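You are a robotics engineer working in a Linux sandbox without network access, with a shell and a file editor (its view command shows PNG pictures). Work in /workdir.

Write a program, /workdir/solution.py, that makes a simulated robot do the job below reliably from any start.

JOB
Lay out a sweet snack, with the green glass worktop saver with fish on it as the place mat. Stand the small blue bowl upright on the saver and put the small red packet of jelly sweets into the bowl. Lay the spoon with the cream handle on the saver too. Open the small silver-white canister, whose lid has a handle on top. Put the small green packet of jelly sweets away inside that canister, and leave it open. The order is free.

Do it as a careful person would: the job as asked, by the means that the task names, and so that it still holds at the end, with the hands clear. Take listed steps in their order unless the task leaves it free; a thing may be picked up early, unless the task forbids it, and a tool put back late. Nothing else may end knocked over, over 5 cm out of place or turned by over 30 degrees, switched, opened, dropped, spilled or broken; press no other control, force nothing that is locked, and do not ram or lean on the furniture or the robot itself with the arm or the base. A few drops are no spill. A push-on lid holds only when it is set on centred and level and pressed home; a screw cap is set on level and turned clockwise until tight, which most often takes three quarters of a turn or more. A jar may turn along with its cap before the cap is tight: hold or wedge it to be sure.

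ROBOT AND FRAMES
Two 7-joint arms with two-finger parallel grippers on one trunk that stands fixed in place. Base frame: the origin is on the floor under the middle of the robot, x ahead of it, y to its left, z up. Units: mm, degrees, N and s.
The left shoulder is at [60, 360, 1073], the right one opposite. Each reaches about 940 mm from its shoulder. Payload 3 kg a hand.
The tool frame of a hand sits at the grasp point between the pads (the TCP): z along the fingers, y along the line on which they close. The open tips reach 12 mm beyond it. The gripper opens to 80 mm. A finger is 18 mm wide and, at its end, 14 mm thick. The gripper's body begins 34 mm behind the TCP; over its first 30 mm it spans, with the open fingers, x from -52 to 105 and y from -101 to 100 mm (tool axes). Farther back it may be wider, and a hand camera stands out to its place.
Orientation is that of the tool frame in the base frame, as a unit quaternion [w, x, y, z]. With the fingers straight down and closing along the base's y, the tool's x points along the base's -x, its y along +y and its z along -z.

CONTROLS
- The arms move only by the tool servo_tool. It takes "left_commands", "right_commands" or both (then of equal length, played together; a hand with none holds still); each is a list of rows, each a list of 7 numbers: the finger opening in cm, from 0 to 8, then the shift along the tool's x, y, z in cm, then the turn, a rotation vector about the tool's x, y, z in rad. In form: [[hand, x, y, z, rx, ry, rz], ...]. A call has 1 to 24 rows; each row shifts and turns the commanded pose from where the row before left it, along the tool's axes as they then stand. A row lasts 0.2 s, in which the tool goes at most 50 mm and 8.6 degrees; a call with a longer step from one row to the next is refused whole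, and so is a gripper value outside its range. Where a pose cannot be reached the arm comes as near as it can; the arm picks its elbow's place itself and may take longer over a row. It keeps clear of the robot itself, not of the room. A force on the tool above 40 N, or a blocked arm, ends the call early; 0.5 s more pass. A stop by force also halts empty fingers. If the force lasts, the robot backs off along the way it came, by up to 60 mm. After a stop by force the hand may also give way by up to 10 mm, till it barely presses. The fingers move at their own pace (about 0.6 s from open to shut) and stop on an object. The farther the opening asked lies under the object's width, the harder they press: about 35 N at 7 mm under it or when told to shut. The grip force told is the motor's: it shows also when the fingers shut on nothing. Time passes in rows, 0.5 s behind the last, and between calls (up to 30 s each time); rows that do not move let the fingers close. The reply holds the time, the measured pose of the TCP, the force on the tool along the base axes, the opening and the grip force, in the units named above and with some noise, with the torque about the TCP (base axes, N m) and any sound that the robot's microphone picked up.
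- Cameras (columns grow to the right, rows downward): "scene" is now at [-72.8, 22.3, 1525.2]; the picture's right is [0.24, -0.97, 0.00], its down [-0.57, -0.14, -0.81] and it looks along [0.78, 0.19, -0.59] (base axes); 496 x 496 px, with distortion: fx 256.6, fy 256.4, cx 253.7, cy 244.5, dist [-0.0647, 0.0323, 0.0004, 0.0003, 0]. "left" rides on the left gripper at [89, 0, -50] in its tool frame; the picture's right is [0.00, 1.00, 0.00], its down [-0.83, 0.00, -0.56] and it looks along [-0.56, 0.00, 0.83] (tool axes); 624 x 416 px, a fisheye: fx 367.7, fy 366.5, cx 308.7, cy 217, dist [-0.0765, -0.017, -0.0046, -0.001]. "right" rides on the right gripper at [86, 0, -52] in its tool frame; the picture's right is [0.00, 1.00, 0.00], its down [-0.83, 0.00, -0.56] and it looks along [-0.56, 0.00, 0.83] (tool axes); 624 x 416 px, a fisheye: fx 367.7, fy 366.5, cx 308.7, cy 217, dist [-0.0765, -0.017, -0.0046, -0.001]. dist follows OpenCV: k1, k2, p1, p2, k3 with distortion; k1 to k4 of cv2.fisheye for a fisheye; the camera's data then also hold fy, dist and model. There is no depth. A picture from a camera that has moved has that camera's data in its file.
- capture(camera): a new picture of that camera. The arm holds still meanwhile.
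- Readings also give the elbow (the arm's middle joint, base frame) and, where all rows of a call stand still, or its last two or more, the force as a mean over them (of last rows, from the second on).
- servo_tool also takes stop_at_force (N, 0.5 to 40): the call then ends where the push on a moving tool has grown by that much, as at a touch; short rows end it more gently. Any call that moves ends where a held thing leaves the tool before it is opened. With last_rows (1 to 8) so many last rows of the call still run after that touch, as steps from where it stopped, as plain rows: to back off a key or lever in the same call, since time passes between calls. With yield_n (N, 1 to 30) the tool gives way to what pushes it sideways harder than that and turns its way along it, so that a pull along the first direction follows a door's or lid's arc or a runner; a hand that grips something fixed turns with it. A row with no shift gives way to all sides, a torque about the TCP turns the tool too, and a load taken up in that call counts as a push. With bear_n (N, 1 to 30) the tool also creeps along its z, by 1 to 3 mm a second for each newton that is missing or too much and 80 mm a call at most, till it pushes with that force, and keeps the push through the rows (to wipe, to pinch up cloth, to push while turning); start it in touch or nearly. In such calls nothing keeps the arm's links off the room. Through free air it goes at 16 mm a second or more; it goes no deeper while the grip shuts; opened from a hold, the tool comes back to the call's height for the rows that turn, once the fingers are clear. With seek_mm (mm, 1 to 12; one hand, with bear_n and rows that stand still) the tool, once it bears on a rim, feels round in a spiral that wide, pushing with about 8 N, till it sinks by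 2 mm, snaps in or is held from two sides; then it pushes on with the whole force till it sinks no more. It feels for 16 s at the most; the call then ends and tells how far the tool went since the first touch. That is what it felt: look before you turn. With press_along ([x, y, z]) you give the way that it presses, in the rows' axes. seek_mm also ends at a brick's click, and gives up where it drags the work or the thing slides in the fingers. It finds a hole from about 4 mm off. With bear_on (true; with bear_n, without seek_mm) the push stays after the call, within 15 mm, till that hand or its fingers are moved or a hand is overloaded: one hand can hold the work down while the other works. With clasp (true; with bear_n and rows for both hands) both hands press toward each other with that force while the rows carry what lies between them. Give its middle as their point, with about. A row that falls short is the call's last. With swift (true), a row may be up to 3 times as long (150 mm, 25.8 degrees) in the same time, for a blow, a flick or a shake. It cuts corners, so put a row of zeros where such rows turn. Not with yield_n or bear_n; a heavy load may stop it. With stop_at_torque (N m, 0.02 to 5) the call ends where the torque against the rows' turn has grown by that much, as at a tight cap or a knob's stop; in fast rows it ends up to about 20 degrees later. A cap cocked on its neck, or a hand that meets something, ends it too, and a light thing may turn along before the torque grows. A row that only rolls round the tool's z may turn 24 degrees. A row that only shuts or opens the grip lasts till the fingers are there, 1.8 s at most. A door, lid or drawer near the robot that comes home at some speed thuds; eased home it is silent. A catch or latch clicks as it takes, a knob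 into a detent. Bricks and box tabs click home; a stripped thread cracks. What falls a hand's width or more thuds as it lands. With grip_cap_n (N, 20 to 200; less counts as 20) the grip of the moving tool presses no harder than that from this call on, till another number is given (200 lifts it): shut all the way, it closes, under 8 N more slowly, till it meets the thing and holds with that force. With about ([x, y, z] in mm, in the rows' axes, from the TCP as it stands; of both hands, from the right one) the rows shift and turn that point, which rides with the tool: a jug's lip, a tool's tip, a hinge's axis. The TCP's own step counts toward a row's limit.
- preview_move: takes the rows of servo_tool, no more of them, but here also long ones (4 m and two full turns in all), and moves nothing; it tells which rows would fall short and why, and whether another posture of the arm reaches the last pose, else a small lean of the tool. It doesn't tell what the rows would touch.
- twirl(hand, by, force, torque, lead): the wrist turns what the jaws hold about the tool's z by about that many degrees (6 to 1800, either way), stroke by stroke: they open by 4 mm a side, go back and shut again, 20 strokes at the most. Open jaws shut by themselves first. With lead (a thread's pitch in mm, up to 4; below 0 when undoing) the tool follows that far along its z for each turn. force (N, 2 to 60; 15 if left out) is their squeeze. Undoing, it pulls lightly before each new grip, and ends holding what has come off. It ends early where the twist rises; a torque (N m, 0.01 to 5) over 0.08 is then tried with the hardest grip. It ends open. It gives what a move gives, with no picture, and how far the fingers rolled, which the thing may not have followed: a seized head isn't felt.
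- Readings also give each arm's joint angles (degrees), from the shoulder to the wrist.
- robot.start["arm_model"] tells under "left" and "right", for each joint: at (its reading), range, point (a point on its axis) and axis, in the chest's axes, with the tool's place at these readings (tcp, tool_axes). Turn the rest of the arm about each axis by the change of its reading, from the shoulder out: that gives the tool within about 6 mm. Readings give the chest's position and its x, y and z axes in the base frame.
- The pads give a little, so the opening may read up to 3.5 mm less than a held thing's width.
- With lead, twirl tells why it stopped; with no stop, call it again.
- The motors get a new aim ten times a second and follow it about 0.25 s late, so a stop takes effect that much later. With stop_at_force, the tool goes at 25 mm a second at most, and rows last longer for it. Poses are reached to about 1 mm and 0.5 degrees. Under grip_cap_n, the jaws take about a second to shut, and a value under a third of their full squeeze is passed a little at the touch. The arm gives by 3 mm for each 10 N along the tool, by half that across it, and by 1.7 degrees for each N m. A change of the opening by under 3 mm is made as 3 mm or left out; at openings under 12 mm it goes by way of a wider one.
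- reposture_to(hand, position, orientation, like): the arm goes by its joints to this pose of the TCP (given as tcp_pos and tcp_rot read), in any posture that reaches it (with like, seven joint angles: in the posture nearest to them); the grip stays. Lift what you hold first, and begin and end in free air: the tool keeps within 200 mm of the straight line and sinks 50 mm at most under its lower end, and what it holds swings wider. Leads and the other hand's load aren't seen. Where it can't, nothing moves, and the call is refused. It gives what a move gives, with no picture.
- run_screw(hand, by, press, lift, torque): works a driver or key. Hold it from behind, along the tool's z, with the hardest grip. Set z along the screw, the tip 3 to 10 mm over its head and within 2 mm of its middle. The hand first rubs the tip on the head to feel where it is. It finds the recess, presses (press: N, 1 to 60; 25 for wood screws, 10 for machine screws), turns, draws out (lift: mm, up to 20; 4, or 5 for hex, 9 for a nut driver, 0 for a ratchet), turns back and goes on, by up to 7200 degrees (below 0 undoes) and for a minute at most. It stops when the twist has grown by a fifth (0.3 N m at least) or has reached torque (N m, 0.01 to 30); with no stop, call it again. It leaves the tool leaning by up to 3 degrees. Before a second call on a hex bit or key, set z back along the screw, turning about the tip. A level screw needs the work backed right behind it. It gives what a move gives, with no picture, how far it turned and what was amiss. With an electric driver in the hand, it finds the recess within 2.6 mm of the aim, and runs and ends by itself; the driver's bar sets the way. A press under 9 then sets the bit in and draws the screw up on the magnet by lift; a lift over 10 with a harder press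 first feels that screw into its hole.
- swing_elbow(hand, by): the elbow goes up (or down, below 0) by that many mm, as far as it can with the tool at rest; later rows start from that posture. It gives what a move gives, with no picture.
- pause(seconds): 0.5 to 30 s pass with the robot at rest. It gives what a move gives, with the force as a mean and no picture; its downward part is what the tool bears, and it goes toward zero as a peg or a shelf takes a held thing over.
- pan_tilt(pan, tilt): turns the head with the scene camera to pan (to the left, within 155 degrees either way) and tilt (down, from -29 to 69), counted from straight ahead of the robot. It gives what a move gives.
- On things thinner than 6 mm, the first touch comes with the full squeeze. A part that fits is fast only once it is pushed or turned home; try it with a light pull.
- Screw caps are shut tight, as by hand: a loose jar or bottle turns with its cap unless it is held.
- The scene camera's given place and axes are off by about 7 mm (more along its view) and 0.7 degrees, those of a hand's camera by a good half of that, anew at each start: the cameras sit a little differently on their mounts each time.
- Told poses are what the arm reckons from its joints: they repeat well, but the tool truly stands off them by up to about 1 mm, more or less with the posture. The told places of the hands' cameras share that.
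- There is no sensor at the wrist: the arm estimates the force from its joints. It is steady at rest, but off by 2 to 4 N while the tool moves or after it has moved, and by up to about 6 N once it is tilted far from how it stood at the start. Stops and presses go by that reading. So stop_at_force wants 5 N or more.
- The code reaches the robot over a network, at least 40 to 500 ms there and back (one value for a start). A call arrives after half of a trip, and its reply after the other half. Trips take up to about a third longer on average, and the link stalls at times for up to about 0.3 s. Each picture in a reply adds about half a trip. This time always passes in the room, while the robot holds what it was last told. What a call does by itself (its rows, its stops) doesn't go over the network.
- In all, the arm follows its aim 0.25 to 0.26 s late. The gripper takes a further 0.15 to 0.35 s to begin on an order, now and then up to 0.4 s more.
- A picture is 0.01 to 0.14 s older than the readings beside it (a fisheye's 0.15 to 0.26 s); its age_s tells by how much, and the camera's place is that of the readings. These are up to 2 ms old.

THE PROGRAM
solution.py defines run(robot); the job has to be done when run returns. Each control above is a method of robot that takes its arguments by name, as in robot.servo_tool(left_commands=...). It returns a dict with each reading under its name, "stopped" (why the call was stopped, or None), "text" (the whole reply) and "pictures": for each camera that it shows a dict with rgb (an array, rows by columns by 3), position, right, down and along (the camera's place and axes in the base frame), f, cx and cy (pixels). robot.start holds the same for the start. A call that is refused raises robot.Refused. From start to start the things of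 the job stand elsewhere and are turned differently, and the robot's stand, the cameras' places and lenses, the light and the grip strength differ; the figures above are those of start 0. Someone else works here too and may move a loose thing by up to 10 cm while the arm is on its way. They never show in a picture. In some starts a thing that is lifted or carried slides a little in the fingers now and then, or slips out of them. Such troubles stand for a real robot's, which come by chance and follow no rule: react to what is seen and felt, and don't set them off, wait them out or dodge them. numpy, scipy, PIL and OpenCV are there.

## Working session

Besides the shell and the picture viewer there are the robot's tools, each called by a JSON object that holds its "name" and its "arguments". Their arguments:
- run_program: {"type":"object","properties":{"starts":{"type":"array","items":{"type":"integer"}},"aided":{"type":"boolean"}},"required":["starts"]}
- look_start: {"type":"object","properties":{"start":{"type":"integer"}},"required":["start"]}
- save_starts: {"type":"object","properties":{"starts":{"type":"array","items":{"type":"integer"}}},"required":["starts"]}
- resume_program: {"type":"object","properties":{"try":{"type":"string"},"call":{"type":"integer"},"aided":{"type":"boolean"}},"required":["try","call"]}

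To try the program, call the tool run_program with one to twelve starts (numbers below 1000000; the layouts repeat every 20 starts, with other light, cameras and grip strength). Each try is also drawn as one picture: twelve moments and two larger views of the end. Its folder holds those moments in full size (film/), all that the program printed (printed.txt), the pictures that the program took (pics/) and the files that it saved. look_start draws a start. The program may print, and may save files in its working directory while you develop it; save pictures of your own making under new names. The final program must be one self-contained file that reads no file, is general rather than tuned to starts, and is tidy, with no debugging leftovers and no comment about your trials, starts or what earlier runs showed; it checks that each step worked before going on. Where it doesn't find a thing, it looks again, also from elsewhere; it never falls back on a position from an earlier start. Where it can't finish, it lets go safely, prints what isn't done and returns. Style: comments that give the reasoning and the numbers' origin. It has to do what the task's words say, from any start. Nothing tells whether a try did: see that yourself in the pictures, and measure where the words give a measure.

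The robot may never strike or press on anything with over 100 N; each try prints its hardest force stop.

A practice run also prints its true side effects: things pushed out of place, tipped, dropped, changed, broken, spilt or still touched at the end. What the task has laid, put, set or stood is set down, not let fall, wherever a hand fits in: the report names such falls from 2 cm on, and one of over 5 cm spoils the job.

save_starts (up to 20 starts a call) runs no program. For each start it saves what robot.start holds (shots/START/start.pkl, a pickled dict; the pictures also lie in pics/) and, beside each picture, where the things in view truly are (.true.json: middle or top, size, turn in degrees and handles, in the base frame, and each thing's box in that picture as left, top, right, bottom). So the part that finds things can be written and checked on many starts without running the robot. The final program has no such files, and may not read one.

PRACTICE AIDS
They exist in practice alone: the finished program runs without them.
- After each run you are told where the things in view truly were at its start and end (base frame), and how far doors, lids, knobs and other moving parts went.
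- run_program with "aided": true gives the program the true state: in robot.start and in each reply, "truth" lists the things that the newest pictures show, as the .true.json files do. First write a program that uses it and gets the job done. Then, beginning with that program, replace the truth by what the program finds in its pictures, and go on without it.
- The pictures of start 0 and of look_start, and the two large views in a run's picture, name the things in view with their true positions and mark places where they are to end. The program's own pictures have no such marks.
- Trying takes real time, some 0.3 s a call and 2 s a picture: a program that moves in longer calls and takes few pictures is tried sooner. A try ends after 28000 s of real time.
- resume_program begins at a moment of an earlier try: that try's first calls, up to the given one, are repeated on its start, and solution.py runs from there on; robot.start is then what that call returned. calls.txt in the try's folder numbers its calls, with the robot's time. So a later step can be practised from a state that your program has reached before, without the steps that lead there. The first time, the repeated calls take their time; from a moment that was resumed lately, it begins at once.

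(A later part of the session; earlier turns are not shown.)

```bash
cd /workdir && cat src/a_head.py src/b_see.py
```

```text
"""Lay out a snack on the worktop saver and put the spare packet away in the canister.

Things are found in the hand cameras by fitting their known shapes to their colours.  A small
planner picks the hand, the grasp and the way from a model of the arm's reach and of the hand's
outline.  Every step is judged from a new picture and done again if it did not work.
Units are mm, degrees and N, in the base frame.
"""
import heapq
import time
from collections import ChainMap, namedtuple
from contextlib import suppress
from functools import lru_cache, partial
from itertools import islice, product

import cv2
import numpy as np
from scipy.ndimage import map_coordinates
from scipy.optimize import minimize
from scipy.spatial.transform import Rotation

# ---------------------------------------------------------------- the things, as measured

TOP = 910.0                          # height of the worktop
SAVER = (270.0, 400.0, 6.0)
PACKET = (85.0, 60.0, 30.0)
SPOON = (181.0, 32.0, 9.0)           # x runs toward the scoop
HANDLE = (88.0, 13.0, 9.0)           # the spoon's cream half
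HANDLE_BACK = 46.5                   # from the middle of the spoon to that of the handle
BOWL = (150.0, 150.0, 56.0)
BOWL_WALL = ((0, 3), (36, 4), (57, 20), (72, 53))       # radius and height of its middle line
BOWL_FLARE = 21.0                    # lean of that wall at the rim
BOWL_SEAT = 20.0                     # a packet lodges so high up the wall
CANISTER = (106.0, 106.0, 135.0)
CANISTER_WALL = ((0, 1), (52, 1), (52, 134))
RIM = TOP + CANISTER[2]
LID = (112.0, 112.0, 44.0)           # with its knob
LID_SKIRT = 14.0                     # so far it reaches down over the canister
LID_DOME = 26.0                      # height without the knob
KNOB = (22.0, 22.0, 12.0)
BOTTLE_TOP = (32.0, 32.0, 30.0)
JAR = (100.0, 100.0, 150.0)          # the glass jar with the wooden lid


class Setback(Exception):
    """A step went otherwise than planned."""


class Impasse(Setback):
    """A step cannot be done until other things have been moved."""


# ---------------------------------------------------------------- geometry

def turn(axis, degrees):
    """Rotation matrix about x (0), y (1) or z (2); for an array of angles, one for each."""
    angle = np.radians(np.asarray(degrees, float))
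    i, j = (axis + 1) % 3, (axis + 2) % 3
    m = np.zeros(angle.shape + (3, 3))
    m[..., axis, axis] = 1
    m[..., i, i] = m[..., j, j] = np.cos(angle)
    m[..., j, i] = np.sin(angle)
    m[..., i, j] = -np.sin(angle)
    return m


def heading(vector):
    return np.degrees(np.arctan2(vector[..., 1], vector[..., 0]))


def toward(degrees):
    return turn(2, degrees)[..., 0]


def wrap(degrees):
    return (degrees + 180) % 360 - 180


def length(vectors):
    return np.linalg.norm(vectors, axis=-1)


def unit(vectors):
    return vectors / (length(vectors)[..., None] + 1e-9)


def apart(one, other):
    """Distance between the middles of two solids, seen from above."""
    return length(one.centre[:2] - other.centre[:2])


def without(things, name):
    return {key: solid for key, solid in things.items() if key != name}


def swing(one, other):
    """The least rotation that takes one direction to the other."""
    axis = np.cross(one, other)
    return Rotation.from_rotvec(unit(axis) * np.arctan2(length(axis), np.dot(one, other))).as_matrix()


def ramp(values, zero, one):
    return np.clip((values - zero) / (one - zero), 0, 1)


def grid(*ranges):
    """Every combination of the values, as one flat array for each range."""
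    return [a.ravel().astype(float) for a in np.meshgrid(*ranges, indexing="ij")]


UP = np.array([0.0, 0.0, 1.0])
DOWN = np.diag([1.0, -1.0, -1.0])        # tool axes with the fingers down and the camera ahead


def tool_axes(pose):
    """A pose is (x, y, z, yaw, tilt, roll).  Yaw is where the hand's camera side faces, tilt
    swings the fingers toward that side, and roll swings them along the line they close on."""
    return turn(2, pose[..., 3]) @ turn(1, -pose[..., 4]) @ turn(0, pose[..., 5]) @ DOWN


def pose_of(position, axes):
    angles = Rotation.from_matrix(axes @ DOWN).as_euler("ZYX", degrees=True)
    return np.concatenate([position, angles * (1, -1, 1)], -1)


def carried(points, poses):
    """Points of the tool frame in the base frame, at each pose."""
    return poses[..., None, :3] + points @ np.swapaxes(tool_axes(poses), -1, -2)


def shifted(pose, up=0.0, back=0.0):
    """The pose raised, and drawn back along the fingers."""
    out = np.array(pose, float)
    out[..., :3] -= back * tool_axes(out)[..., 2]
    out[..., 2] += up
    return out


class Solid:
    """A box, or a cylinder about its own z.  A vessel has the section of its wall as well."""
    CUBE = np.array(list(product((-1.0, 1.0), repeat=3)))
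    DRUM = np.array([(np.cos(a), np.sin(a), z) for z in (-1, 1) for a in np.arange(24) * np.pi / 12])

    def __init__(self, centre, size, axes=np.eye(3), rounded=False, wall=None):
        self.centre = np.array(centre, float)
        self.size = np.array(size, float)
        self.axes = axes
        self.rounded = rounded
        self.wall = wall

    @classmethod
    def standing(cls, x, y, foot, size, yaw=0.0, **kind):
        return cls((x, y, foot + size[2] / 2), size, turn(2, yaw), **kind)

    @classmethod
    def between(cls, low, high):
        return cls(np.add(low, high) / 2, np.abs(np.subtract(high, low)))

    @property
    def yaw(self):
        return heading(self.axes[:, 0])

    @property
    def foot(self):
        return self.corners()[:, 2].min()

    @property
    def top(self):
        return self.corners()[:, 2].max()

    def moved(self, centre, axes):
        return Solid(centre, self.size, axes, self.rounded, self.wall)

    def out_of(self, pose):
        """This solid, given in the tool frame, with the tool at that pose."""
        axes = tool_axes(pose)
        return self.moved(pose[:3] + axes @ self.centre, axes @ self.axes)

    def into(self, pose):
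        axes = tool_axes(pose).T
        return self.moved(axes @ (self.centre - pose[:3]), axes @ self.axes)

    def footed(self, up):
        """The same box with its axes renamed, so that z is the one nearest to `up`."""
        order = np.roll([0, 1, 2], 2 - np.abs(up @ self.axes).argmax())
        axes = self.axes[:, order]
        axes = axes if up @ axes[:, 2] > 0 else axes @ DOWN
        return Solid(self.centre, self.size[order], axes, self.rounded, self.wall)

    def upper_face(self, border=0.0):
        size = (*self.size[:2] - 2 * border, 1)
        return Solid(self.centre + self.axes[:, 2] * self.size[2] / 2, size, self.axes, self.rounded)

    def corners(self):
        return self.centre + ((self.DRUM if self.rounded else self.CUBE) * self.size / 2) @ self.axes.T

    def skin(self):
        """Points on the surface: 6 mm apart along the edges, which hit first, and 18 on the faces."""
        points = []
        for spacing, sides in ((6, 2), (18, 1)):
            ticks = np.column_stack(grid(*(np.linspace(-1, 1, int(s // spacing) + 2) for s in self.size)))
            points.append(ticks[(np.abs(ticks) == 1).sum(1) >= sides])
        points = np.vstack(points)
        if self.rounded:
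            points[:, :2] = unit(points[:, :2]) * np.abs(points[:, :2]).max(1, keepdims=True)
        return self.centre + (points * self.size / 2) @ self.axes.T

    def distance(self, points):
        """Signed distance of points from the surface."""
        x, y, z = np.moveaxis((points - self.centre) @ self.axes, -1, 0)
        a, b, c = self.size / 2
        if self.wall is not None:
            section = np.hypot(x, y) + 1j * (z + c)
            joints = [complex(*point) for point in self.wall]
            nearest = [p + (q - p) * np.clip(((section - p) / (q - p)).real, 0, 1) for p, q in zip(joints, joints[1:])]
            return np.abs(section - np.array(nearest)).min(0) - (a - self.wall[-1][0])
        gaps = (np.hypot(x, y) - a, abs(z) - c) if self.rounded else (abs(x) - a, abs(y) - b, abs(z) - c)
        return np.sqrt(sum(np.maximum(g, 0) ** 2 for g in gaps)) + np.minimum(np.maximum.reduce(gaps), 0)

    def inset(self, points):
        """How far points lie inside the outline, seen from above; below 0 for those outside."""
        return -Solid(self.centre, (*self.size[:2], 1e4), self.axes, self.rounded).distance(points)


def settled(solid, supports):
    """A level box as it comes to rest on low things, tipped so that its middle is as low as can be.

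    The spoon is too narrow to stay rolled over an edge, so it bears on its middle line only.
    """
    breadth = 0 if solid.size[0] == SPOON[0] else solid.size[1]
    under = np.column_stack(grid(np.linspace(-0.5, 0.5, 19) * solid.size[0], np.linspace(-0.5, 0.5, 7) * breadth))
    spots = solid.centre + under @ solid.axes[:, :2].T
    # The lid's top is its knob; the rest of it is about as high as a packet.
    heights = np.max([np.where(other.inset(spots) > 0, min(other.top, TOP + SAVER[2] + PACKET[2]), TOP)
                      for other in supports], 0)
    slopes = np.column_stack(grid(*2 * [np.linspace(-0.6, 0.6, 31)]))
    lifts = (heights - slopes @ under.T).max(1)
    best = np.argmin(lifts + length(slopes))          # of equally low poses, the most level
    normal = unit(np.append(-slopes[best], 1))
    return solid.moved((*solid.centre[:2], lifts[best] + solid.size[2] / 2 / normal[2]), solid.axes @ swing(UP, normal))


def finger_parts(opening):
    """Pad, bend and root of both fingers in the tool frame: they thicken outward to 26 mm."""
    spans = ((0, 15, 12, -6), (7, 22, -6, -14), (13, 26, -14, -34))
    return [Solid.between((-9, side * (opening / 2 + inner), front), (9, side * (opening / 2 + outer), back))
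            for side in (-1, 1) for inner, outer, front, back in spans]


# The rest of the hand in the tool frame: shell, the small box on its back, camera with its stalk.
SHELL = Solid.between((-21, -101, -34), (21, 101, -114))
HAND_PARTS = (SHELL, Solid.between((-54, -22, -44), (-21, 22, -88)), Solid.between((21, -20, -39), (109, 20, -90)))


@lru_cache(maxsize=None)
def hand_skin(opening):
    return np.vstack([part.skin() for part in (*finger_parts(opening), *HAND_PARTS)])


def fixtures(x, y):
    """The white worktop and what stands round it, measured from its near right corner."""
    return {
        "worktop": Solid.between((x, y, 0), (x + 620, y + 800, TOP)),
        "counter": Solid.between((x, y - 260, 0), (x + 620, y + 1400, TOP)),
        "scale": Solid.between((x + 18, y - 220, TOP), (x + 260, y - 57, TOP + 42)),
        "large wipes": Solid.between((x + 80, y - 195, TOP), (x + 275, y - 76, TOP + 72)),
        "small wipes": Solid.between((x + 120, y - 180, TOP), (x + 265, y - 90, TOP + 103)),
        "bottles": Solid.between((x + 260, y - 160, TOP), (x + 385, y - 56, TOP + 180)),
        "crock": Solid.standing(x + 512, y - 83, TOP, (310, 310, 350), rounded=True),
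        "kettle": Solid.standing(x + 117, y + 1014, TOP, (240, 240, 260), rounded=True),
        "cupboard": Solid.between((x + 290, y + 455, TOP + 515), (x + 620, y + 1400, TOP + 1200)),
    }

# ---------------------------------------------------------------- seeing

# The gain of a fit is the evidence that it explains, in pixels.  Its merit is the mean evidence
# within it less that in a band round it.  `shown` is the share of it that is in view.
Fit = namedtuple("Fit", "solid gain merit shown")


def fisheye(picture, directions):
    """Pixels of a hand camera for directions in the base frame."""
    x, y, z = np.moveaxis(directions @ np.array([picture["right"], picture["down"], picture["along"]]).T, -1, 0)
    radius = np.hypot(x, y) + 1e-9
    angle = np.arctan2(radius, z)
    scale = angle * np.polyval([*picture["dist"][::-1], 1], angle * angle) / radius
    return np.stack([picture["f"] * scale * x + picture["cx"], picture["fy"] * scale * y + picture["cy"]], -1)


def mounting_error(picture, pose, opening):
    """Shift of a hand camera from its told place, in tool axes.

    The black pads are in every picture and their place is known, so the camera is shifted until
    their outline lies on the dark-to-light edges.  That ties it to the very point that grasps.
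    """
    edges = (((9, 1.5, 9.7), (9, 9.6, 9.7), (0, 0, 1), 5),           # from, to, outward, samples
             ((9, 9.6, 9.7), (9, 9.6, -4.4), (0, 1, 0), 8),
             ((9, 9.6, -4.4), (-9, 8.8, -5.1), (0, 1, 0), 8),
             ((-9, 8.8, -5.1), (-9, 1.5, -5.1), (-1, 0, 0), 5))
    points = np.vstack([np.linspace(a, b, n + 2)[1:-1] for a, b, _, n in edges]) + (0, opening / 2, 0)
    outward = np.vstack([np.tile(out, (n, 1)) for _, _, out, n in edges])
    points, outward = (np.vstack([v, v * (1, -1, 1)]) for v in (points, outward))
    light = np.log(picture["rgb"].mean(2) + 20)

    def light_at(spots, shifts):
        uv = fisheye(picture, carried(spots - shifts[:, None], pose) - picture["position"])
        return map_coordinates(light, [uv[..., 1], uv[..., 0]], order=1, mode="nearest")

    best = np.zeros(3)
    for span, count, across in ((12, 17, 1.2), (1.5, 7, 0.5), (0.5, 7, 0.35)):
        shifts = best + np.array(list(product(np.linspace(-span, span, count), repeat=3)))
        step = light_at(points + across * outward, shifts) - light_at(points - across * outward, shifts)
        best = shifts[np.clip(step, -1, 1).mean(1).argmax()]
    return best


class View:
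    """A hand picture with its fisheye undone, so that straight edges are straight.

    Colours are logarithms taken against the white worktop, which cancels brightness and cast:
    light is log G, red is log R/G and blue is log B/G.
    """
    FOCAL, MIDDLE = 300.0, np.array([400, 300])       # pixels: holds the whole picture

    def __init__(self, picture, pose, opening, shift):
        self.eye = picture["position"] + tool_axes(pose) @ shift
        self.axes = np.array([picture["right"], picture["down"], picture["along"]]).T
        rgb = cv2.GaussianBlur(picture["rgb"].astype(np.float32), (0, 0), 0.7)
        rows, cols = np.indices(rgb.shape[:2])
        clear = (np.hypot(cols - picture["cx"], rows - picture["cy"]) < 0.9 * picture["f"]).astype(np.uint8)
        for part in finger_parts(opening):
            uv = fisheye(picture, carried(part.corners(), pose) - self.eye)
            cv2.fillPoly(clear, [cv2.convexHull(uv.round().astype(np.int32))], 0)
        uv = fisheye(picture, carried(np.linspace((22, -101, -34), (22, 101, -34), 15), pose) - self.eye)
        cv2.fillPoly(clear, [np.vstack([uv, uv[[-1, 0]] + (0, 999)]).round().astype(np.int32)], 0)     # the shell
        clear = cv2.erode(clear, np.ones((7, 7), np.uint8), borderValue=0)

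        # The mapping is smooth, so every fourth pixel of it is enough.
        coarse = np.dstack(np.meshgrid(*(np.arange(half // 2) * 4 + 1.5 for half in self.MIDDLE)))
        source = cv2.resize(fisheye(picture, self.rays(coarse)).astype(np.float32), None, fx=4, fy=4)
        self.valid = cv2.remap(clear, source, None, cv2.INTER_NEAREST) > 0
< truncated lines 341-419 >
...)
        gain -= loss

        def total(values, solid):
            window, mask, _ = self.outline(solid)
            return float((values[window] * mask).sum())

        def cost(values):
            solid = shape(*values)
            return -total(gain, solid) - total(loss, solid.upper_face())

        simplex = np.vstack([start, start + np.diag(steps)])
        options = {"initial_simplex": simplex, "xatol": 0.3, "fatol": 1e9, "maxfev": 160}
        best = minimize(cost, start, method="Nelder-Mead", options=options)
        solid = shape(*best.x)
        window, mask, _ = self.outline(solid, 8)
        band = (cv2.dilate(mask, np.ones((15, 15))) - cv2.dilate(mask, np.ones((3, 3)))) * self.valid[window]
        filled = np.maximum(evidence, 0.8 * within)
        whole, shown = self.mean(filled, solid, counted)
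        inside = 0.3 * whole + 0.7 * self.mean(filled, solid.upper_face(), counted)[0]
        return Fit(solid, -best.fun, inside - float((evidence[window] * band).sum() / (band.sum() + 1e-6)), shown)

    def fits(self, evidence, blob, shape, allowed, least_shown):
        """Fits of a shape, which is a function of x, y and yaw, to a blob of about its size."""
        sample = shape(*self.places(blob[:, 0].mean(0), TOP), 0)
        (x, y), _, yaw = cv2.minAreaRect(self.places(blob[:, 0], sample.centre[2]).astype(np.float32))
        ratio = cv2.contourArea(blob) / (self.outline(shape(x, y, yaw))[2] + 1e-6)
        if not (0.5 * least_shown < ratio < 3.5 and allowed(x, y)):
            return []
        step = sample.size[:2].min() / 8 + 1
        if sample.rounded:
            return [self.fit(evidence, blob, partial(shape, yaw=0), np.array([x, y]), (step, step))]
        turns = (0, 45, 90, 135) if sample.size[2] > 20 else (0, 90)      # a tall box's blob hardly tells its turn
        return [self.fit(evidence, blob, shape, np.array([x, y, yaw + t]), (step, step, 10)) for t in turns]

    def finds(self, evidence, shapes, allowed, least_merit, least_shown):
        """The shapes that explain blobs of evidence, best first.

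        The first shape is the expected one: another must show almost whole and fit clearly better.
        """
        good = []
        for blob in self.blobs(evidence):
            expected, *others = (self.fits(evidence, blob, shape, allowed, least_shown) for shape in shapes)
            odd = [fit._replace(gain=0.95 * fit.gain) for fit in sum(others, []) if fit.shown > 0.93]
            best = max(expected + odd, key=lambda fit: fit.gain, default=None)
            if best and best.merit > least_merit and best.shown > least_shown:
                good.append(best)
        return [fit.solid for fit in sorted(good, key=lambda fit: -fit.merit)]

    # Each limit below lies about midway between a thing's colour and that of what lies around it.

    def reddish(self):
        """Wood and the floor are red too, but lack blue."""
        return ramp(self.red, 0.35, 0.75) * ramp(self.red + self.blue, 0.15, 0.45)

    def berry(self):
        return self.mended(self.reddish(), ramp(self.red, 0.22, 0.34) * ramp(self.red + self.blue, 0.02, 0.14))

    def lime(self):
        """The packet's leaf green: the saver's green has far more blue in it."""
        pale = ramp(self.red, 0.06, -0.02) * ramp(self.red + self.blue, -0.16, -0.28)
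        return self.mended(ramp(self.red, -0.2, -0.45) * ramp(self.blue, -0.36, -0.56), pale)

    def mended(self, full, pale):
        """Glare leaves a packet bright and pale, and its core or a spoon may cut it in two."""
        span = int(self.FOCAL * 9 / max(self.eye[2] - TOP, 150)) * 2 + 1        # 18 mm, more than either is wide
        beside = cv2.dilate(full, np.ones((5 * span, 5 * span)))
        beside *= cv2.dilate(self.glass.astype(np.uint8), np.ones((span, span))) == 0       # the saver is pale green
        evidence = np.maximum(full, pale * beside * ramp(self.light, -0.8, -0.5))
        return np.maximum(evidence, 0.6 * cv2.morphologyEx(evidence, cv2.MORPH_CLOSE, np.ones((span, span))))

    def sea_green(self):
        return ramp(self.red, -0.08, -0.2) * ramp(self.blue, -0.62, -0.48) * ramp(self.light, -1.8, -1.4)

    def navy(self):
        """The bowl's inside, which is nearly black at the bottom.  The saver's blue fish has less red."""
        tinge = np.where(self.light < -1.3, 0.25, 0.0)
        return ramp(self.blue - self.red + tinge, 0.3, 0.6) * ramp(self.blue + self.red, -0.45, -0.2)

    def wooden(self):
        """Brown reflections in steel are duller and darker."""
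        return (ramp(3 * (self.red - self.blue) + self.light, 0.7, 1.2) * ramp(self.red, 0.1, 0.2)
                * ramp(self.red, 0.9, 0.7) * ramp(self.blue, -0.15, -0.3))

    def cream(self):
        """A little yellower than the white around it, or than plain white where it lies on a colour."""
        def around(values, scale):
            levels = np.clip(values * scale + 128, 0, 255).astype(np.uint8)       # a wide median needs bytes
            return (cv2.medianBlur(levels, 91) - np.float32(128)) / scale

        whitish = (np.abs(self.red - 0.12) < 0.25) & ~self.glass
        red, blue = (values - around(values * whitish, 400) for values in (self.red, self.blue))
        return (ramp(-blue - red, 0.01, 0.06) * ramp(blue, -0.04, -0.11) * ramp(red, -0.1, -0.02)
                * ramp(self.red, 0.26, 0.17) * ramp(self.light - around(self.light, 50), -0.25, -0.08))

    def grey(self):
        return ramp(np.abs(self.red - self.blue), 0.42, 0.28) * ramp(self.light, -1.4, -1.0)


def sampled(values, pixels):
    """A view's values at a table of pixels, NaN outside the view."""
    return cv2.remap(values, pixels.astype(np.float32), None, cv2.INTER_LINEAR, borderValue=np.nan)


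def find_corner(view):
    """Near right corner of the white worktop, or None.

    Its front edge and its seam with the beige top are the longest lines along which a wide
    expanse of white gives way to a warmer colour.  Either may be partly hidden.
    """
    xs, ys = np.arange(380, 900, 2.0), np.arange(-520, 300, 2.0)
    uv = view.pixels(np.column_stack(grid(xs, ys, [TOP]))).reshape(len(xs), len(ys), 2)
    plain = view.valid & (view.red > -0.25) & (view.reddish() < 0.3)
    warmth = sampled(np.where(plain, view.red - view.blue, np.float32("nan")), uv)
    corner = []
    for ticks, rows in ((xs, warmth), (ys, warmth.T)):
        at = {mm: rows[30 + mm // 2:len(rows) - 31 + mm // 2] for mm in (-20, -4, 4, 20, 60)}      # so far inside
        edge = (ramp(at[-4] - at[4], 0, 0.3) * ramp(at[-20] - at[20], 0.05, 0.15)
                * ramp(np.maximum(abs(at[20]), abs(at[60])), 0.35, 0.25))
        lengths = 2 * np.nansum(edge, 1)
        if lengths.max() < 90:        # mm; a packet's edge is shorter
            return None
        corner.append(ticks[30 + lengths.argmax()])
    return corner


def find_mouth(view, last):
    """The open canister, or None: a ring of its rim's size that is dark within and light without."""
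    light = np.where(view.valid & ~view.covered, view.light, np.float32("nan"))
    ring = toward(np.arange(0, 360, 7.5))
    best = np.array([*last.centre[:2], RIM])
    for span, step, across in ((160, 4, 5.0), (5, 1, 2.5)):
        spots = best + np.column_stack(grid(*2 * [np.arange(-span, span + 1, step)], [0]))
        rings = (view.pixels(spots[:, None] + (CANISTER_WALL[-1][0] + side) * ring) for side in (-across, across))
        inner, outer = (sampled(light, uv) for uv in rings)
        edge = np.clip((outer - inner) / 0.7, -1, 1)
        # A whole ring gets 0.87 and a third of one 0.69, which will do only at the place where it was.
        merit = np.nan_to_num(edge).mean(1) / (np.isfinite(edge).mean(1) + 0.15)
        merit += 0.1 * (length(spots[:, :2] - last.centre[:2]) < 15)
        best = spots[merit.argmax()]
    return last.moved((*best[:2], last.centre[2]), last.axes) if merit.max() > 0.72 else None


def whole_spoon(view, last, resting, handle):
    """The spoon to a handle, or None.  Steel takes on any colour, but its neck stands out as a ridge."""
    colour = np.dstack([view.light, 2 * view.red, 2 * view.blue])
    along, across = grid(np.arange(4, 40, 2), np.arange(-12, 13))
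    options = []
    for yaw in (handle.yaw, handle.yaw + 180):
        spoon = resting(Solid(handle.centre + HANDLE_BACK * toward(yaw), SPOON, turn(2, yaw)))
        spots = spoon.centre + np.column_stack([along, across, 0 * along]) @ spoon.axes.T
        uv = view.pixels(spots).reshape(-1, 25, 2).astype(np.float32)
        strip = cv2.remap(colour, uv, None, cv2.INTER_LINEAR)
        sides = [length(strip[:, 7:18] - side.mean(1, keepdims=True)) for side in (strip[:, :4], strip[:, -4:])]
        shown = cv2.remap(view.valid.astype(np.uint8), uv, None, cv2.INTER_NEAREST).min(1)
        ridge = np.mean(ramp(np.minimum(*sides).max(1), 0.08, 0.3) * shown)
        familiar = last is not None and apart(spoon, last) < 15 and abs(wrap(yaw - last.yaw)) < 15
        options.append((ridge + 0.6 * familiar, spoon))
    merit, spoon = max(options, key=lambda option: option[0])
    return spoon if merit > 0.5 else None


MOVABLE = ("canister", "lid", "jar", "bowl", "red packet", "green packet")     # these may hide lower things
PACKETS = {"red packet": View.berry, "green packet": View.lime}
LIES = (PACKET, (PACKET[0], PACKET[2], PACKET[1]), (PACKET[1], PACKET[2], PACKET[0]))     # flat, on edge, on end


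def is_open(things):
    return "canister" in things and ("lid" not in things or things["lid"].foot < RIM - 50)


def sightings(view, known, held, lost, loose):
    """The things that a view shows well, by name.  Unless lost, each is sought near its last place.

    Loose things left the hand by themselves, so they may have come down on others.
    """
    found = {}
    things = ChainMap(found, without(known, held))

    def over(name, x, y, beyond=0.0):
        return name in things and things[name].inset(np.array([x, y, TOP])) > -beyond

    def seek(name, evidence, shapes, least_merit, least_shown, whole=lambda part: part):
        def allowed(x, y):
            if length(view.eye[:2] - (x, y)) > 1.7 * (view.eye[2] - TOP):     # under 30 degrees, all is sheen
                return False
            if name in known and name not in lost and not over(name, x, y, 110):
                return False
            if name in PACKETS:       # only their colours are not mimicked by the beige tops or the back row
                return over("worktop", x, y, 100)
            return over("worktop", x, y, -10) and (x < 1020 or name == "jar")

        if name != held:
            height = shapes[0](0, 0, 0).top + 10
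            view.cover(solid for key, solid in without(things, name).items()
                       if key in loose or key in MOVABLE and solid.top > height)
            parts = view.finds(evidence, shapes, allowed, least_merit, least_shown)
            found.update((name, solid) for solid in islice(filter(None, map(whole, parts)), 1))

    def ground(x, y):
        return TOP + SAVER[2] * over("saver", x, y)

    def resting(name, solid):
        if name not in loose:
            return solid
        return settled(solid, [other for other in without(things, name).values() if other.top < TOP + 50])

    def saver(x, y, yaw):
        return Solid.standing(x, y, TOP, SAVER, yaw)

    def packet(name, lie, x, y, yaw):
        return resting(name, Solid.standing(x, y, ground(x, y), lie, yaw))

    def handle(x, y, yaw):
        if "spoon" in known:          # which end has the scoop tells how it can lean
            yaw += 180 * (abs(wrap(yaw - known["spoon"].yaw)) > 90)
        spoon = resting("spoon", Solid.standing(*((x, y) + HANDLE_BACK * toward(yaw)[:2]), ground(x, y), SPOON, yaw))
        return Solid(spoon.centre - HANDLE_BACK * spoon.axes[:, 0], HANDLE, spoon.axes)

    def disc(diameter, height, floor=lambda x, y: TOP, thickness=1):
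        size = (diameter, diameter, thickness)
        return lambda x, y, yaw: Solid.standing(x, y, floor(x, y) + height - thickness, size, rounded=True)

    def drum(size, wall=None):
        return lambda top: Solid.standing(*top.centre[:2], top.top - size[2], size, rounded=True, wall=wall)

    def lid_under(knob):
        lid = Solid.standing(*knob.centre[:2], knob.top + 3 - LID[2], LID, rounded=True)
        greyness, shown = view.mean(view.grey(), lid.upper_face(4))
        return lid if greyness > 0.62 and shown > 0.4 else None

    if "worktop" not in known:
        corner = find_corner(view)
        if corner is None:
            return found
        found.update(fixtures(*corner))

    wooden, least_shown = view.wooden(), 0.2 if held in PACKETS else 0.65     # a packet hides most of the bowl
    seek("jar", wooden, [disc(JAR[0], JAR[2], thickness=20)], 0.75, 0.6, drum(JAR))
    seek("bowl", view.navy(), [disc(147, BOWL[2], ground)], 0.6, least_shown, drum(BOWL, BOWL_WALL))
    if view.eye[2] > TOP + 350:       # from lower down too few of its edges show
        seek("saver", view.sea_green(), [saver], 0.6, 0.7)
    view.glass = view.footprint(things.get("saver"))
    cream = view.cream()
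    if "bowl" in things:              # the glare on a packet in it is cream too
        cream *= ~view.footprint(things["bowl"].upper_face())
    spoon_to = partial(whole_spoon, view, known.get("spoon"), partial(resting, "spoon"))
    seek("spoon", cream, [handle], 0.55, 0.75, spoon_to)
    view.cover(things[name] for name in {"bowl"} & things.keys())      # it is a dark ring too
    if "canister" in known and (canister := find_mouth(view, known["canister"])):
        found["canister"] = canister

    # A packet fills nearly a third of the bowl's mouth, and at least a twentieth of the canister's.
    for name, vessel, share in (("red packet", "bowl", 0.15), ("green packet", "canister", 0.03)):
        evidence = PACKETS[name](view)
        if name != held and vessel in things and np.prod(view.mean(evidence, things[vessel].upper_face(4))) > share:
            found[name] = Solid(things[vessel].centre, (PACKET[1], PACKET[1], PACKET[2]), rounded=True)
        else:
            lies = sorted(LIES, key=lambda lie: name in known and lie != tuple(known[name].size))
            seek(name, evidence, [partial(packet, name, lie) for lie in lies], 0.65, 0.7)

    for name in {"red packet", "spoon"} & things.keys():      # parts of them could pass for the small things below
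        view.hide(things[name])
    seek("bottle top", view.reddish(), [disc(BOTTLE_TOP[0], 30, ground, 30)], 0.7, 0.9)
    lidless = "canister" in found or is_open(things)          # the knob alone would not tell its height
    knob = disc(21, LID[2] - 3, ground if lidless else lambda x, y: RIM - LID_SKIRT, 6)
    seek("lid", wooden, [knob], 0.68, 0.9, lid_under)
    if "lid" in found and not lidless:
        found["canister"] = Solid.standing(*found["lid"].centre[:2], TOP, CANISTER, rounded=True, wall=CANISTER_WALL)
    return found
```

```bash
cd /workdir && sed -n 66,152p src/b_see.py; cat src/c_arm.py
```

```text
        # The mapping is smooth, so every fourth pixel of it is enough.
        coarse = np.dstack(np.meshgrid(*(np.arange(half // 2) * 4 + 1.5 for half in self.MIDDLE)))
        source = cv2.resize(fisheye(picture, self.rays(coarse)).astype(np.float32), None, fx=4, fy=4)
        self.valid = cv2.remap(clear, source, None, cv2.INTER_NEAREST) > 0
        self.covered = np.zeros_like(self.valid)      # where a known thing may hide what is behind it
        self.glass = np.zeros_like(self.valid)        # where the saver is
        r, g, b = cv2.split(np.log(cv2.remap(rgb, source, None, cv2.INTER_LINEAR) + 8))
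        colour = np.dstack([g, r - g, b - g])
        self.light, self.red, self.blue = cv2.split(colour - self.white(colour[2::4, 2::4], coarse))

    def white(self, colour, pixels):
        """The worktop's colour, from the stretch that it takes up wherever the robot stands.

        Beyond that lie the beige tops, which pass for grey under a bluish cast.
        """
        usual = np.float32([5.15, 0.04, 0.0])
        x, y = cv2.split(self.places(pixels, TOP))
        grey = self.valid[2::4, 2::4] & (np.abs(colour - usual) < (0.85, 0.15, 0.15)).all(2)
        for chosen in (grey & (x > 585) & (y > -220) & (y < 475), grey):
            if chosen.sum() > 300:
                return np.median(colour[chosen], axis=0)
        return usual

    def rays(self, pixels):
        flat = (pixels - self.MIDDLE) / self.FOCAL
        return np.concatenate([flat, np.ones_like(flat[..., :1])], -1) @ self.axes.T

    def pixels(self, points):
        local = (points - self.eye) @ self.axes
        return self.MIDDLE + self.FOCAL * local[..., :2] / np.maximum(local[..., 2:], 5)

    def places(self, pixels, height):
        """Where the rays of these pixels come down to that height."""
        rays = self.rays(pixels)
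        return self.eye[:2] + rays[..., :2] * (self.eye[2] - height) / np.maximum(-rays[..., 2:], 0.01)

    def outline(self, solid, rim=0):
        """Window of the view round a solid, the share of each pixel it covers, its whole area."""
        hull = cv2.convexHull(self.pixels(solid.corners()).astype(np.float32))[:, 0]
        low = np.clip(hull.min(0).astype(int) - 1 - rim, 0, 2 * self.MIDDLE - 1)
        high = np.clip(hull.max(0).astype(int) + 3 + rim, low + 1, 2 * self.MIDDLE)
        zoom = int(np.clip(400 // (high - low).max(), 1, 8))      # drawing adds half a pixel all round
        mask = np.zeros(zoom * (high - low)[::-1], np.uint8)
        cv2.fillConvexPoly(mask, (((hull - low + 0.5) * zoom - 0.5) * 16).astype(np.int32), 255, cv2.LINE_AA, 4)
        mask = cv2.resize(mask, (high - low).tolist(), interpolation=cv2.INTER_AREA) * np.float32(1 / 255)
        return np.s_[low[1]:high[1], low[0]:high[0]], mask, cv2.contourArea(hull)

    def footprint(self, solid):
        """The pixels that a solid takes up, if there is one, and three more all round."""
        out = np.zeros_like(self.valid)
        if solid and (solid.centre - self.eye) @ self.axes[:, 2] > 0:
            window, mask, _ = self.outline(solid, 3)
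            out[window] = cv2.dilate(mask, np.ones((7, 7), np.uint8)) > 0
        return out

    def hide(self, solid):
        self.valid &= ~self.footprint(solid)

    def cover(self, solids):
        self.covered = np.any([np.zeros_like(self.valid), *map(self.footprint, solids)], 0)

    def mean(self, values, solid, counted=None):
        """Mean of the values over what shows of a solid, and the share of it that shows."""
        window, mask, area = self.outline(solid)
        mask *= (self.valid if counted is None else counted)[window]
        return float((values[window] * mask).sum() / (mask.sum() + 1e-6)), float(mask.sum() / (area + 1e-6))

    def blobs(self, evidence):
        marked = cv2.morphologyEx(((evidence > 0.5) & self.valid).astype(np.uint8), cv2.MORPH_CLOSE, np.ones((5, 5)))
        contours = cv2.findContours(marked, cv2.RETR_EXTERNAL, cv2.CHAIN_APPROX_SIMPLE)[0]
        return [cv2.convexHull(contour) for contour in contours if cv2.contourArea(contour) > 40]

    def fit(self, evidence, blob, shape, start, steps):
        """Move shape(*values) until it covers the most evidence and the least else.

        Print and glints leave gaps within the blob, which count for nothing.  Sides that are seen
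        aslant mirror the worktop, so gaps there count little.
        """
        within = cv2.fillConvexPoly(np.zeros(evidence.shape, np.uint8), blob, 1)
        within = cv2.erode(within, np.ones((3, 3))).astype(np.float32)
        counted = self.valid & (~self.covered | (evidence + within > 0.5))
        gain = (np.maximum(2 * evidence, within) - 1) * counted
        loss = 0.85 * np.minimum(gain, 0)
        gain -= loss

        def total(values, solid):
            window, mask, _ = self.outline(solid)


# ---------------------------------------------------------------- moving

def line(start, end, mm=14.0, degrees=2.6):
    """Poses from one to the other.  Three of the usual steps stay within a row's 50 mm and 8.6 degrees."""
    steps = max(length(end[:3] - start[:3]) / mm, length(end[3:] - start[3:]) / degrees)
    return np.linspace(start, end, int(steps) + 2)


def eased(leg, pace):
    """One pose for each row along a leg, at up to `pace` of its steps, starting and ending slowly."""
    rows, speeds = 0, np.zeros(0)
    while speeds.sum() * pace < len(leg) - 1:
        rows += 1
        speeds = np.minimum(np.arange(1, rows + 1), np.arange(rows, 0, -1)).clip(max=3) / 3
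    if rows > 24:
        return eased(leg[:len(leg) // 2 + 1], pace) + eased(leg[len(leg) // 2:], pace)
    at = speeds.cumsum() / speeds.sum() * (len(leg) - 1)
    return [np.column_stack([np.interp(at, np.arange(len(leg)), column) for column in leg.T])]


class Arm:
    """One arm: what it can reach, what it holds, and the calls that move it."""
    UPPER, FORE = 326.6, 392.8        # shoulder to elbow and elbow to wrist, from the arm model
    NECK, OFFSET = 207.0, 88.0        # the wrist lies so far behind the TCP, and so far off its axis
    LIMB = 58.0                       # radius of the balls that stand for wrist and forearm

    def __init__(self, robot, side):
        start = robot.start
        self.robot, self.side = robot, side
        self.sign = 1 if side == "left" else -1
        self.shoulder = np.add(start["chest position"], start["arm_model"][side]["point"][0])
        self.read(start)
        self.asked = 80.0             # the opening it is told to have
        self.holding = self.load = None       # name of what it holds, and that solid in the tool frame
        self.camera_shift = mounting_error(start["pictures"][side], self.pose, self.width)

    def read(self, reply):
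        w, x, y, z = reply[f"{self.side}_tcp_rot"]
        axes = Rotation.from_quat([x, y, z, w]).as_matrix()
        self.pose = self.unwound(pose_of(reply[f"{self.side}_tcp_pos"], axes))
        self.width = reply[f"{self.side}_width"]
        self.reply = reply

    def wrist(self, poses):
        """Place of the wrist and the direction in which it stands off the tool's axis."""
        along = tool_axes(poses)[..., 2]
        neck = poses[..., :3] - self.NECK * along
        home = self.shoulder - neck
        off = unit(home - along * (home * along).sum(-1, keepdims=True))
        return neck + self.OFFSET * off, off

    def twist(self, poses):
        """Angle of the last joint, counted from where the camera faces outward: -29 to 299."""
        off = np.einsum("...i,...ij->...j", self.wrist(poses)[1], tool_axes(poses))
        return (self.sign * (180 + heading(off)) + 45) % 360 - 45

    def unwound(self, poses):
        """The same poses with their yaw counted as the last joint turns, for it cannot go round."""
        out = np.array(poses, float)
        about = heading(out[..., :3] - self.shoulder) + self.sign * self.twist(out)
        out[..., 3] = about + wrap(out[..., 3] - about)
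        return out

    def strain(self, poses):
        """0 for easy poses and 1 shortly before the elbow or a wrist joint is at its end."""
        span = self.wrist(poses)[0] - self.shoulder
        stretch = length(span)        # 719 with the elbow straight
        slant = np.clip((self.FORE ** 2 + stretch ** 2 - self.UPPER ** 2) / (2 * self.FORE * stretch), -1, 1)
        aim = (unit(span) * tool_axes(poses)[..., 2]).sum(-1)
        bend = np.degrees(np.arccos(aim) - np.arccos(slant)) - 12.1       # sixth joint: -33 at the least
        twist = self.twist(poses)
        return np.maximum.reduce([(stretch - 660) / 52, (400 - stretch) / 65, (5 - bend) / 25,
                                  (10 - twist) / 27, (twist - 260) / 27, 0 * twist])

    def drawn_in(self, poses):
        """Poses that are too far for the arm, drawn level toward the shoulder."""
        out = np.array(poses, float)
        for _ in range(3):
            span = self.wrist(out)[0] - self.shoulder
            out[..., :2] -= unit(span[..., :2]) * np.maximum(length(span) - 713, 0)[..., None]
        return out

    def limbs(self, poses):
        """Middles of balls round wrist and forearm, which is taken to hang as low as it can."""
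        along = tool_axes(poses)[..., 2]
        wrist, off = self.wrist(poses)
        across, home = np.cross(along, off), unit(self.shoulder - wrist)
        return np.stack([poses[..., :3] - back * along for back in (155, 205, 240)]
                        + [wrist + up * home + side * across for up in (0, 80, 160, 240) for side in (-50, 0, 50)], -2)

    def skin(self):
        return np.vstack([hand_skin(round(self.width))] + ([self.load.skin()] if self.holding else []))

    def send(self, poses, **options):
        """One row for each pose.  Tells whether the call was stopped."""
        chain = np.vstack([self.pose, poses])
        axes = tool_axes(chain)
        shifts = np.einsum("ni,nij->nj", np.diff(chain[:, :3], axis=0), axes[:-1]) / 10
        turns = Rotation.from_matrix(np.swapaxes(axes[:-1], 1, 2) @ axes[1:]).as_rotvec()
        rows = np.column_stack([np.full(len(shifts), self.asked / 10), shifts, turns])
        try:
            reply = self.robot.servo_tool(**{f"{self.side}_commands": rows.tolist()}, **options)
        except self.robot.Refused as refusal:
            raise Setback(f"a move was refused ({refusal})") from refusal
        self.read(reply)
        # The thinnest thing that it holds is the bowl's wall, which reads as 3.5 to 6.5 mm.
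        if self.holding and (self.width < 1 or "left the tool" in (reply["stopped"] or "")):
            lost, self.holding = self.holding, None
            raise Setback(f"the {lost} slipped out of the {self.side} hand")
        return bool(reply["stopped"])

    def miss(self, poses):
        """How far the tool is from poses; a degree counts as 2 mm, its effect at the shell's ends."""
        return length(poses[..., :3] - self.pose[:3]) + 2 * length(wrap(poses[..., 3:] - self.pose[3:]))

    def follow(self, legs):
        """Move through free air, slower with a load, in as few calls as there can be."""
        calls = []
        for part in (part for leg in legs for part in eased(leg, 2 if self.holding else 3)):
            if calls and len(calls[-1]) + len(part) <= 24:
                part = np.vstack([calls.pop(), part])
            calls.append(part)
        for poses in calls:
            if self.send(poses) or self.miss(poses[-1]) > 12:
                raise Setback(f"the {self.side} arm did not get where it was sent")

    def feel(self, goal, step=5.0, force=6.0):
        """Creep to a pose, by `step` mm a row.  Tells whether it touched something before."""
        while True:
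            poses = line(self.pose, goal, step)[1:]
            if self.send(poses[:24], stop_at_force=force):
                return True
            if len(poses) <= 24:
                return False
            if self.miss(poses[23]) > 12:
                raise Setback(f"the {self.side} arm did not get where it was sent")

    def unwind(self):
        """With the upper arm upright, the first and third joints can wind up against each other."""
        position, quaternion = self.reply[f"{self.side}_tcp_pos"], self.reply[f"{self.side}_tcp_rot"]
        joints = self.reply[f"{self.side}_joint angles"]
        if max(abs(joints[0]), abs(joints[2])) > 70:
            with suppress(self.robot.Refused):    # it can work on as it is, with a little less reach
                self.read(self.robot.reposture_to(hand=self.side, position=position, orientation=quaternion,
                                                  like=[0, 0, 0, *joints[3:]]))

    def grip(self, opening):
        if opening != self.asked:
            self.asked = opening
            self.send(self.pose)
```

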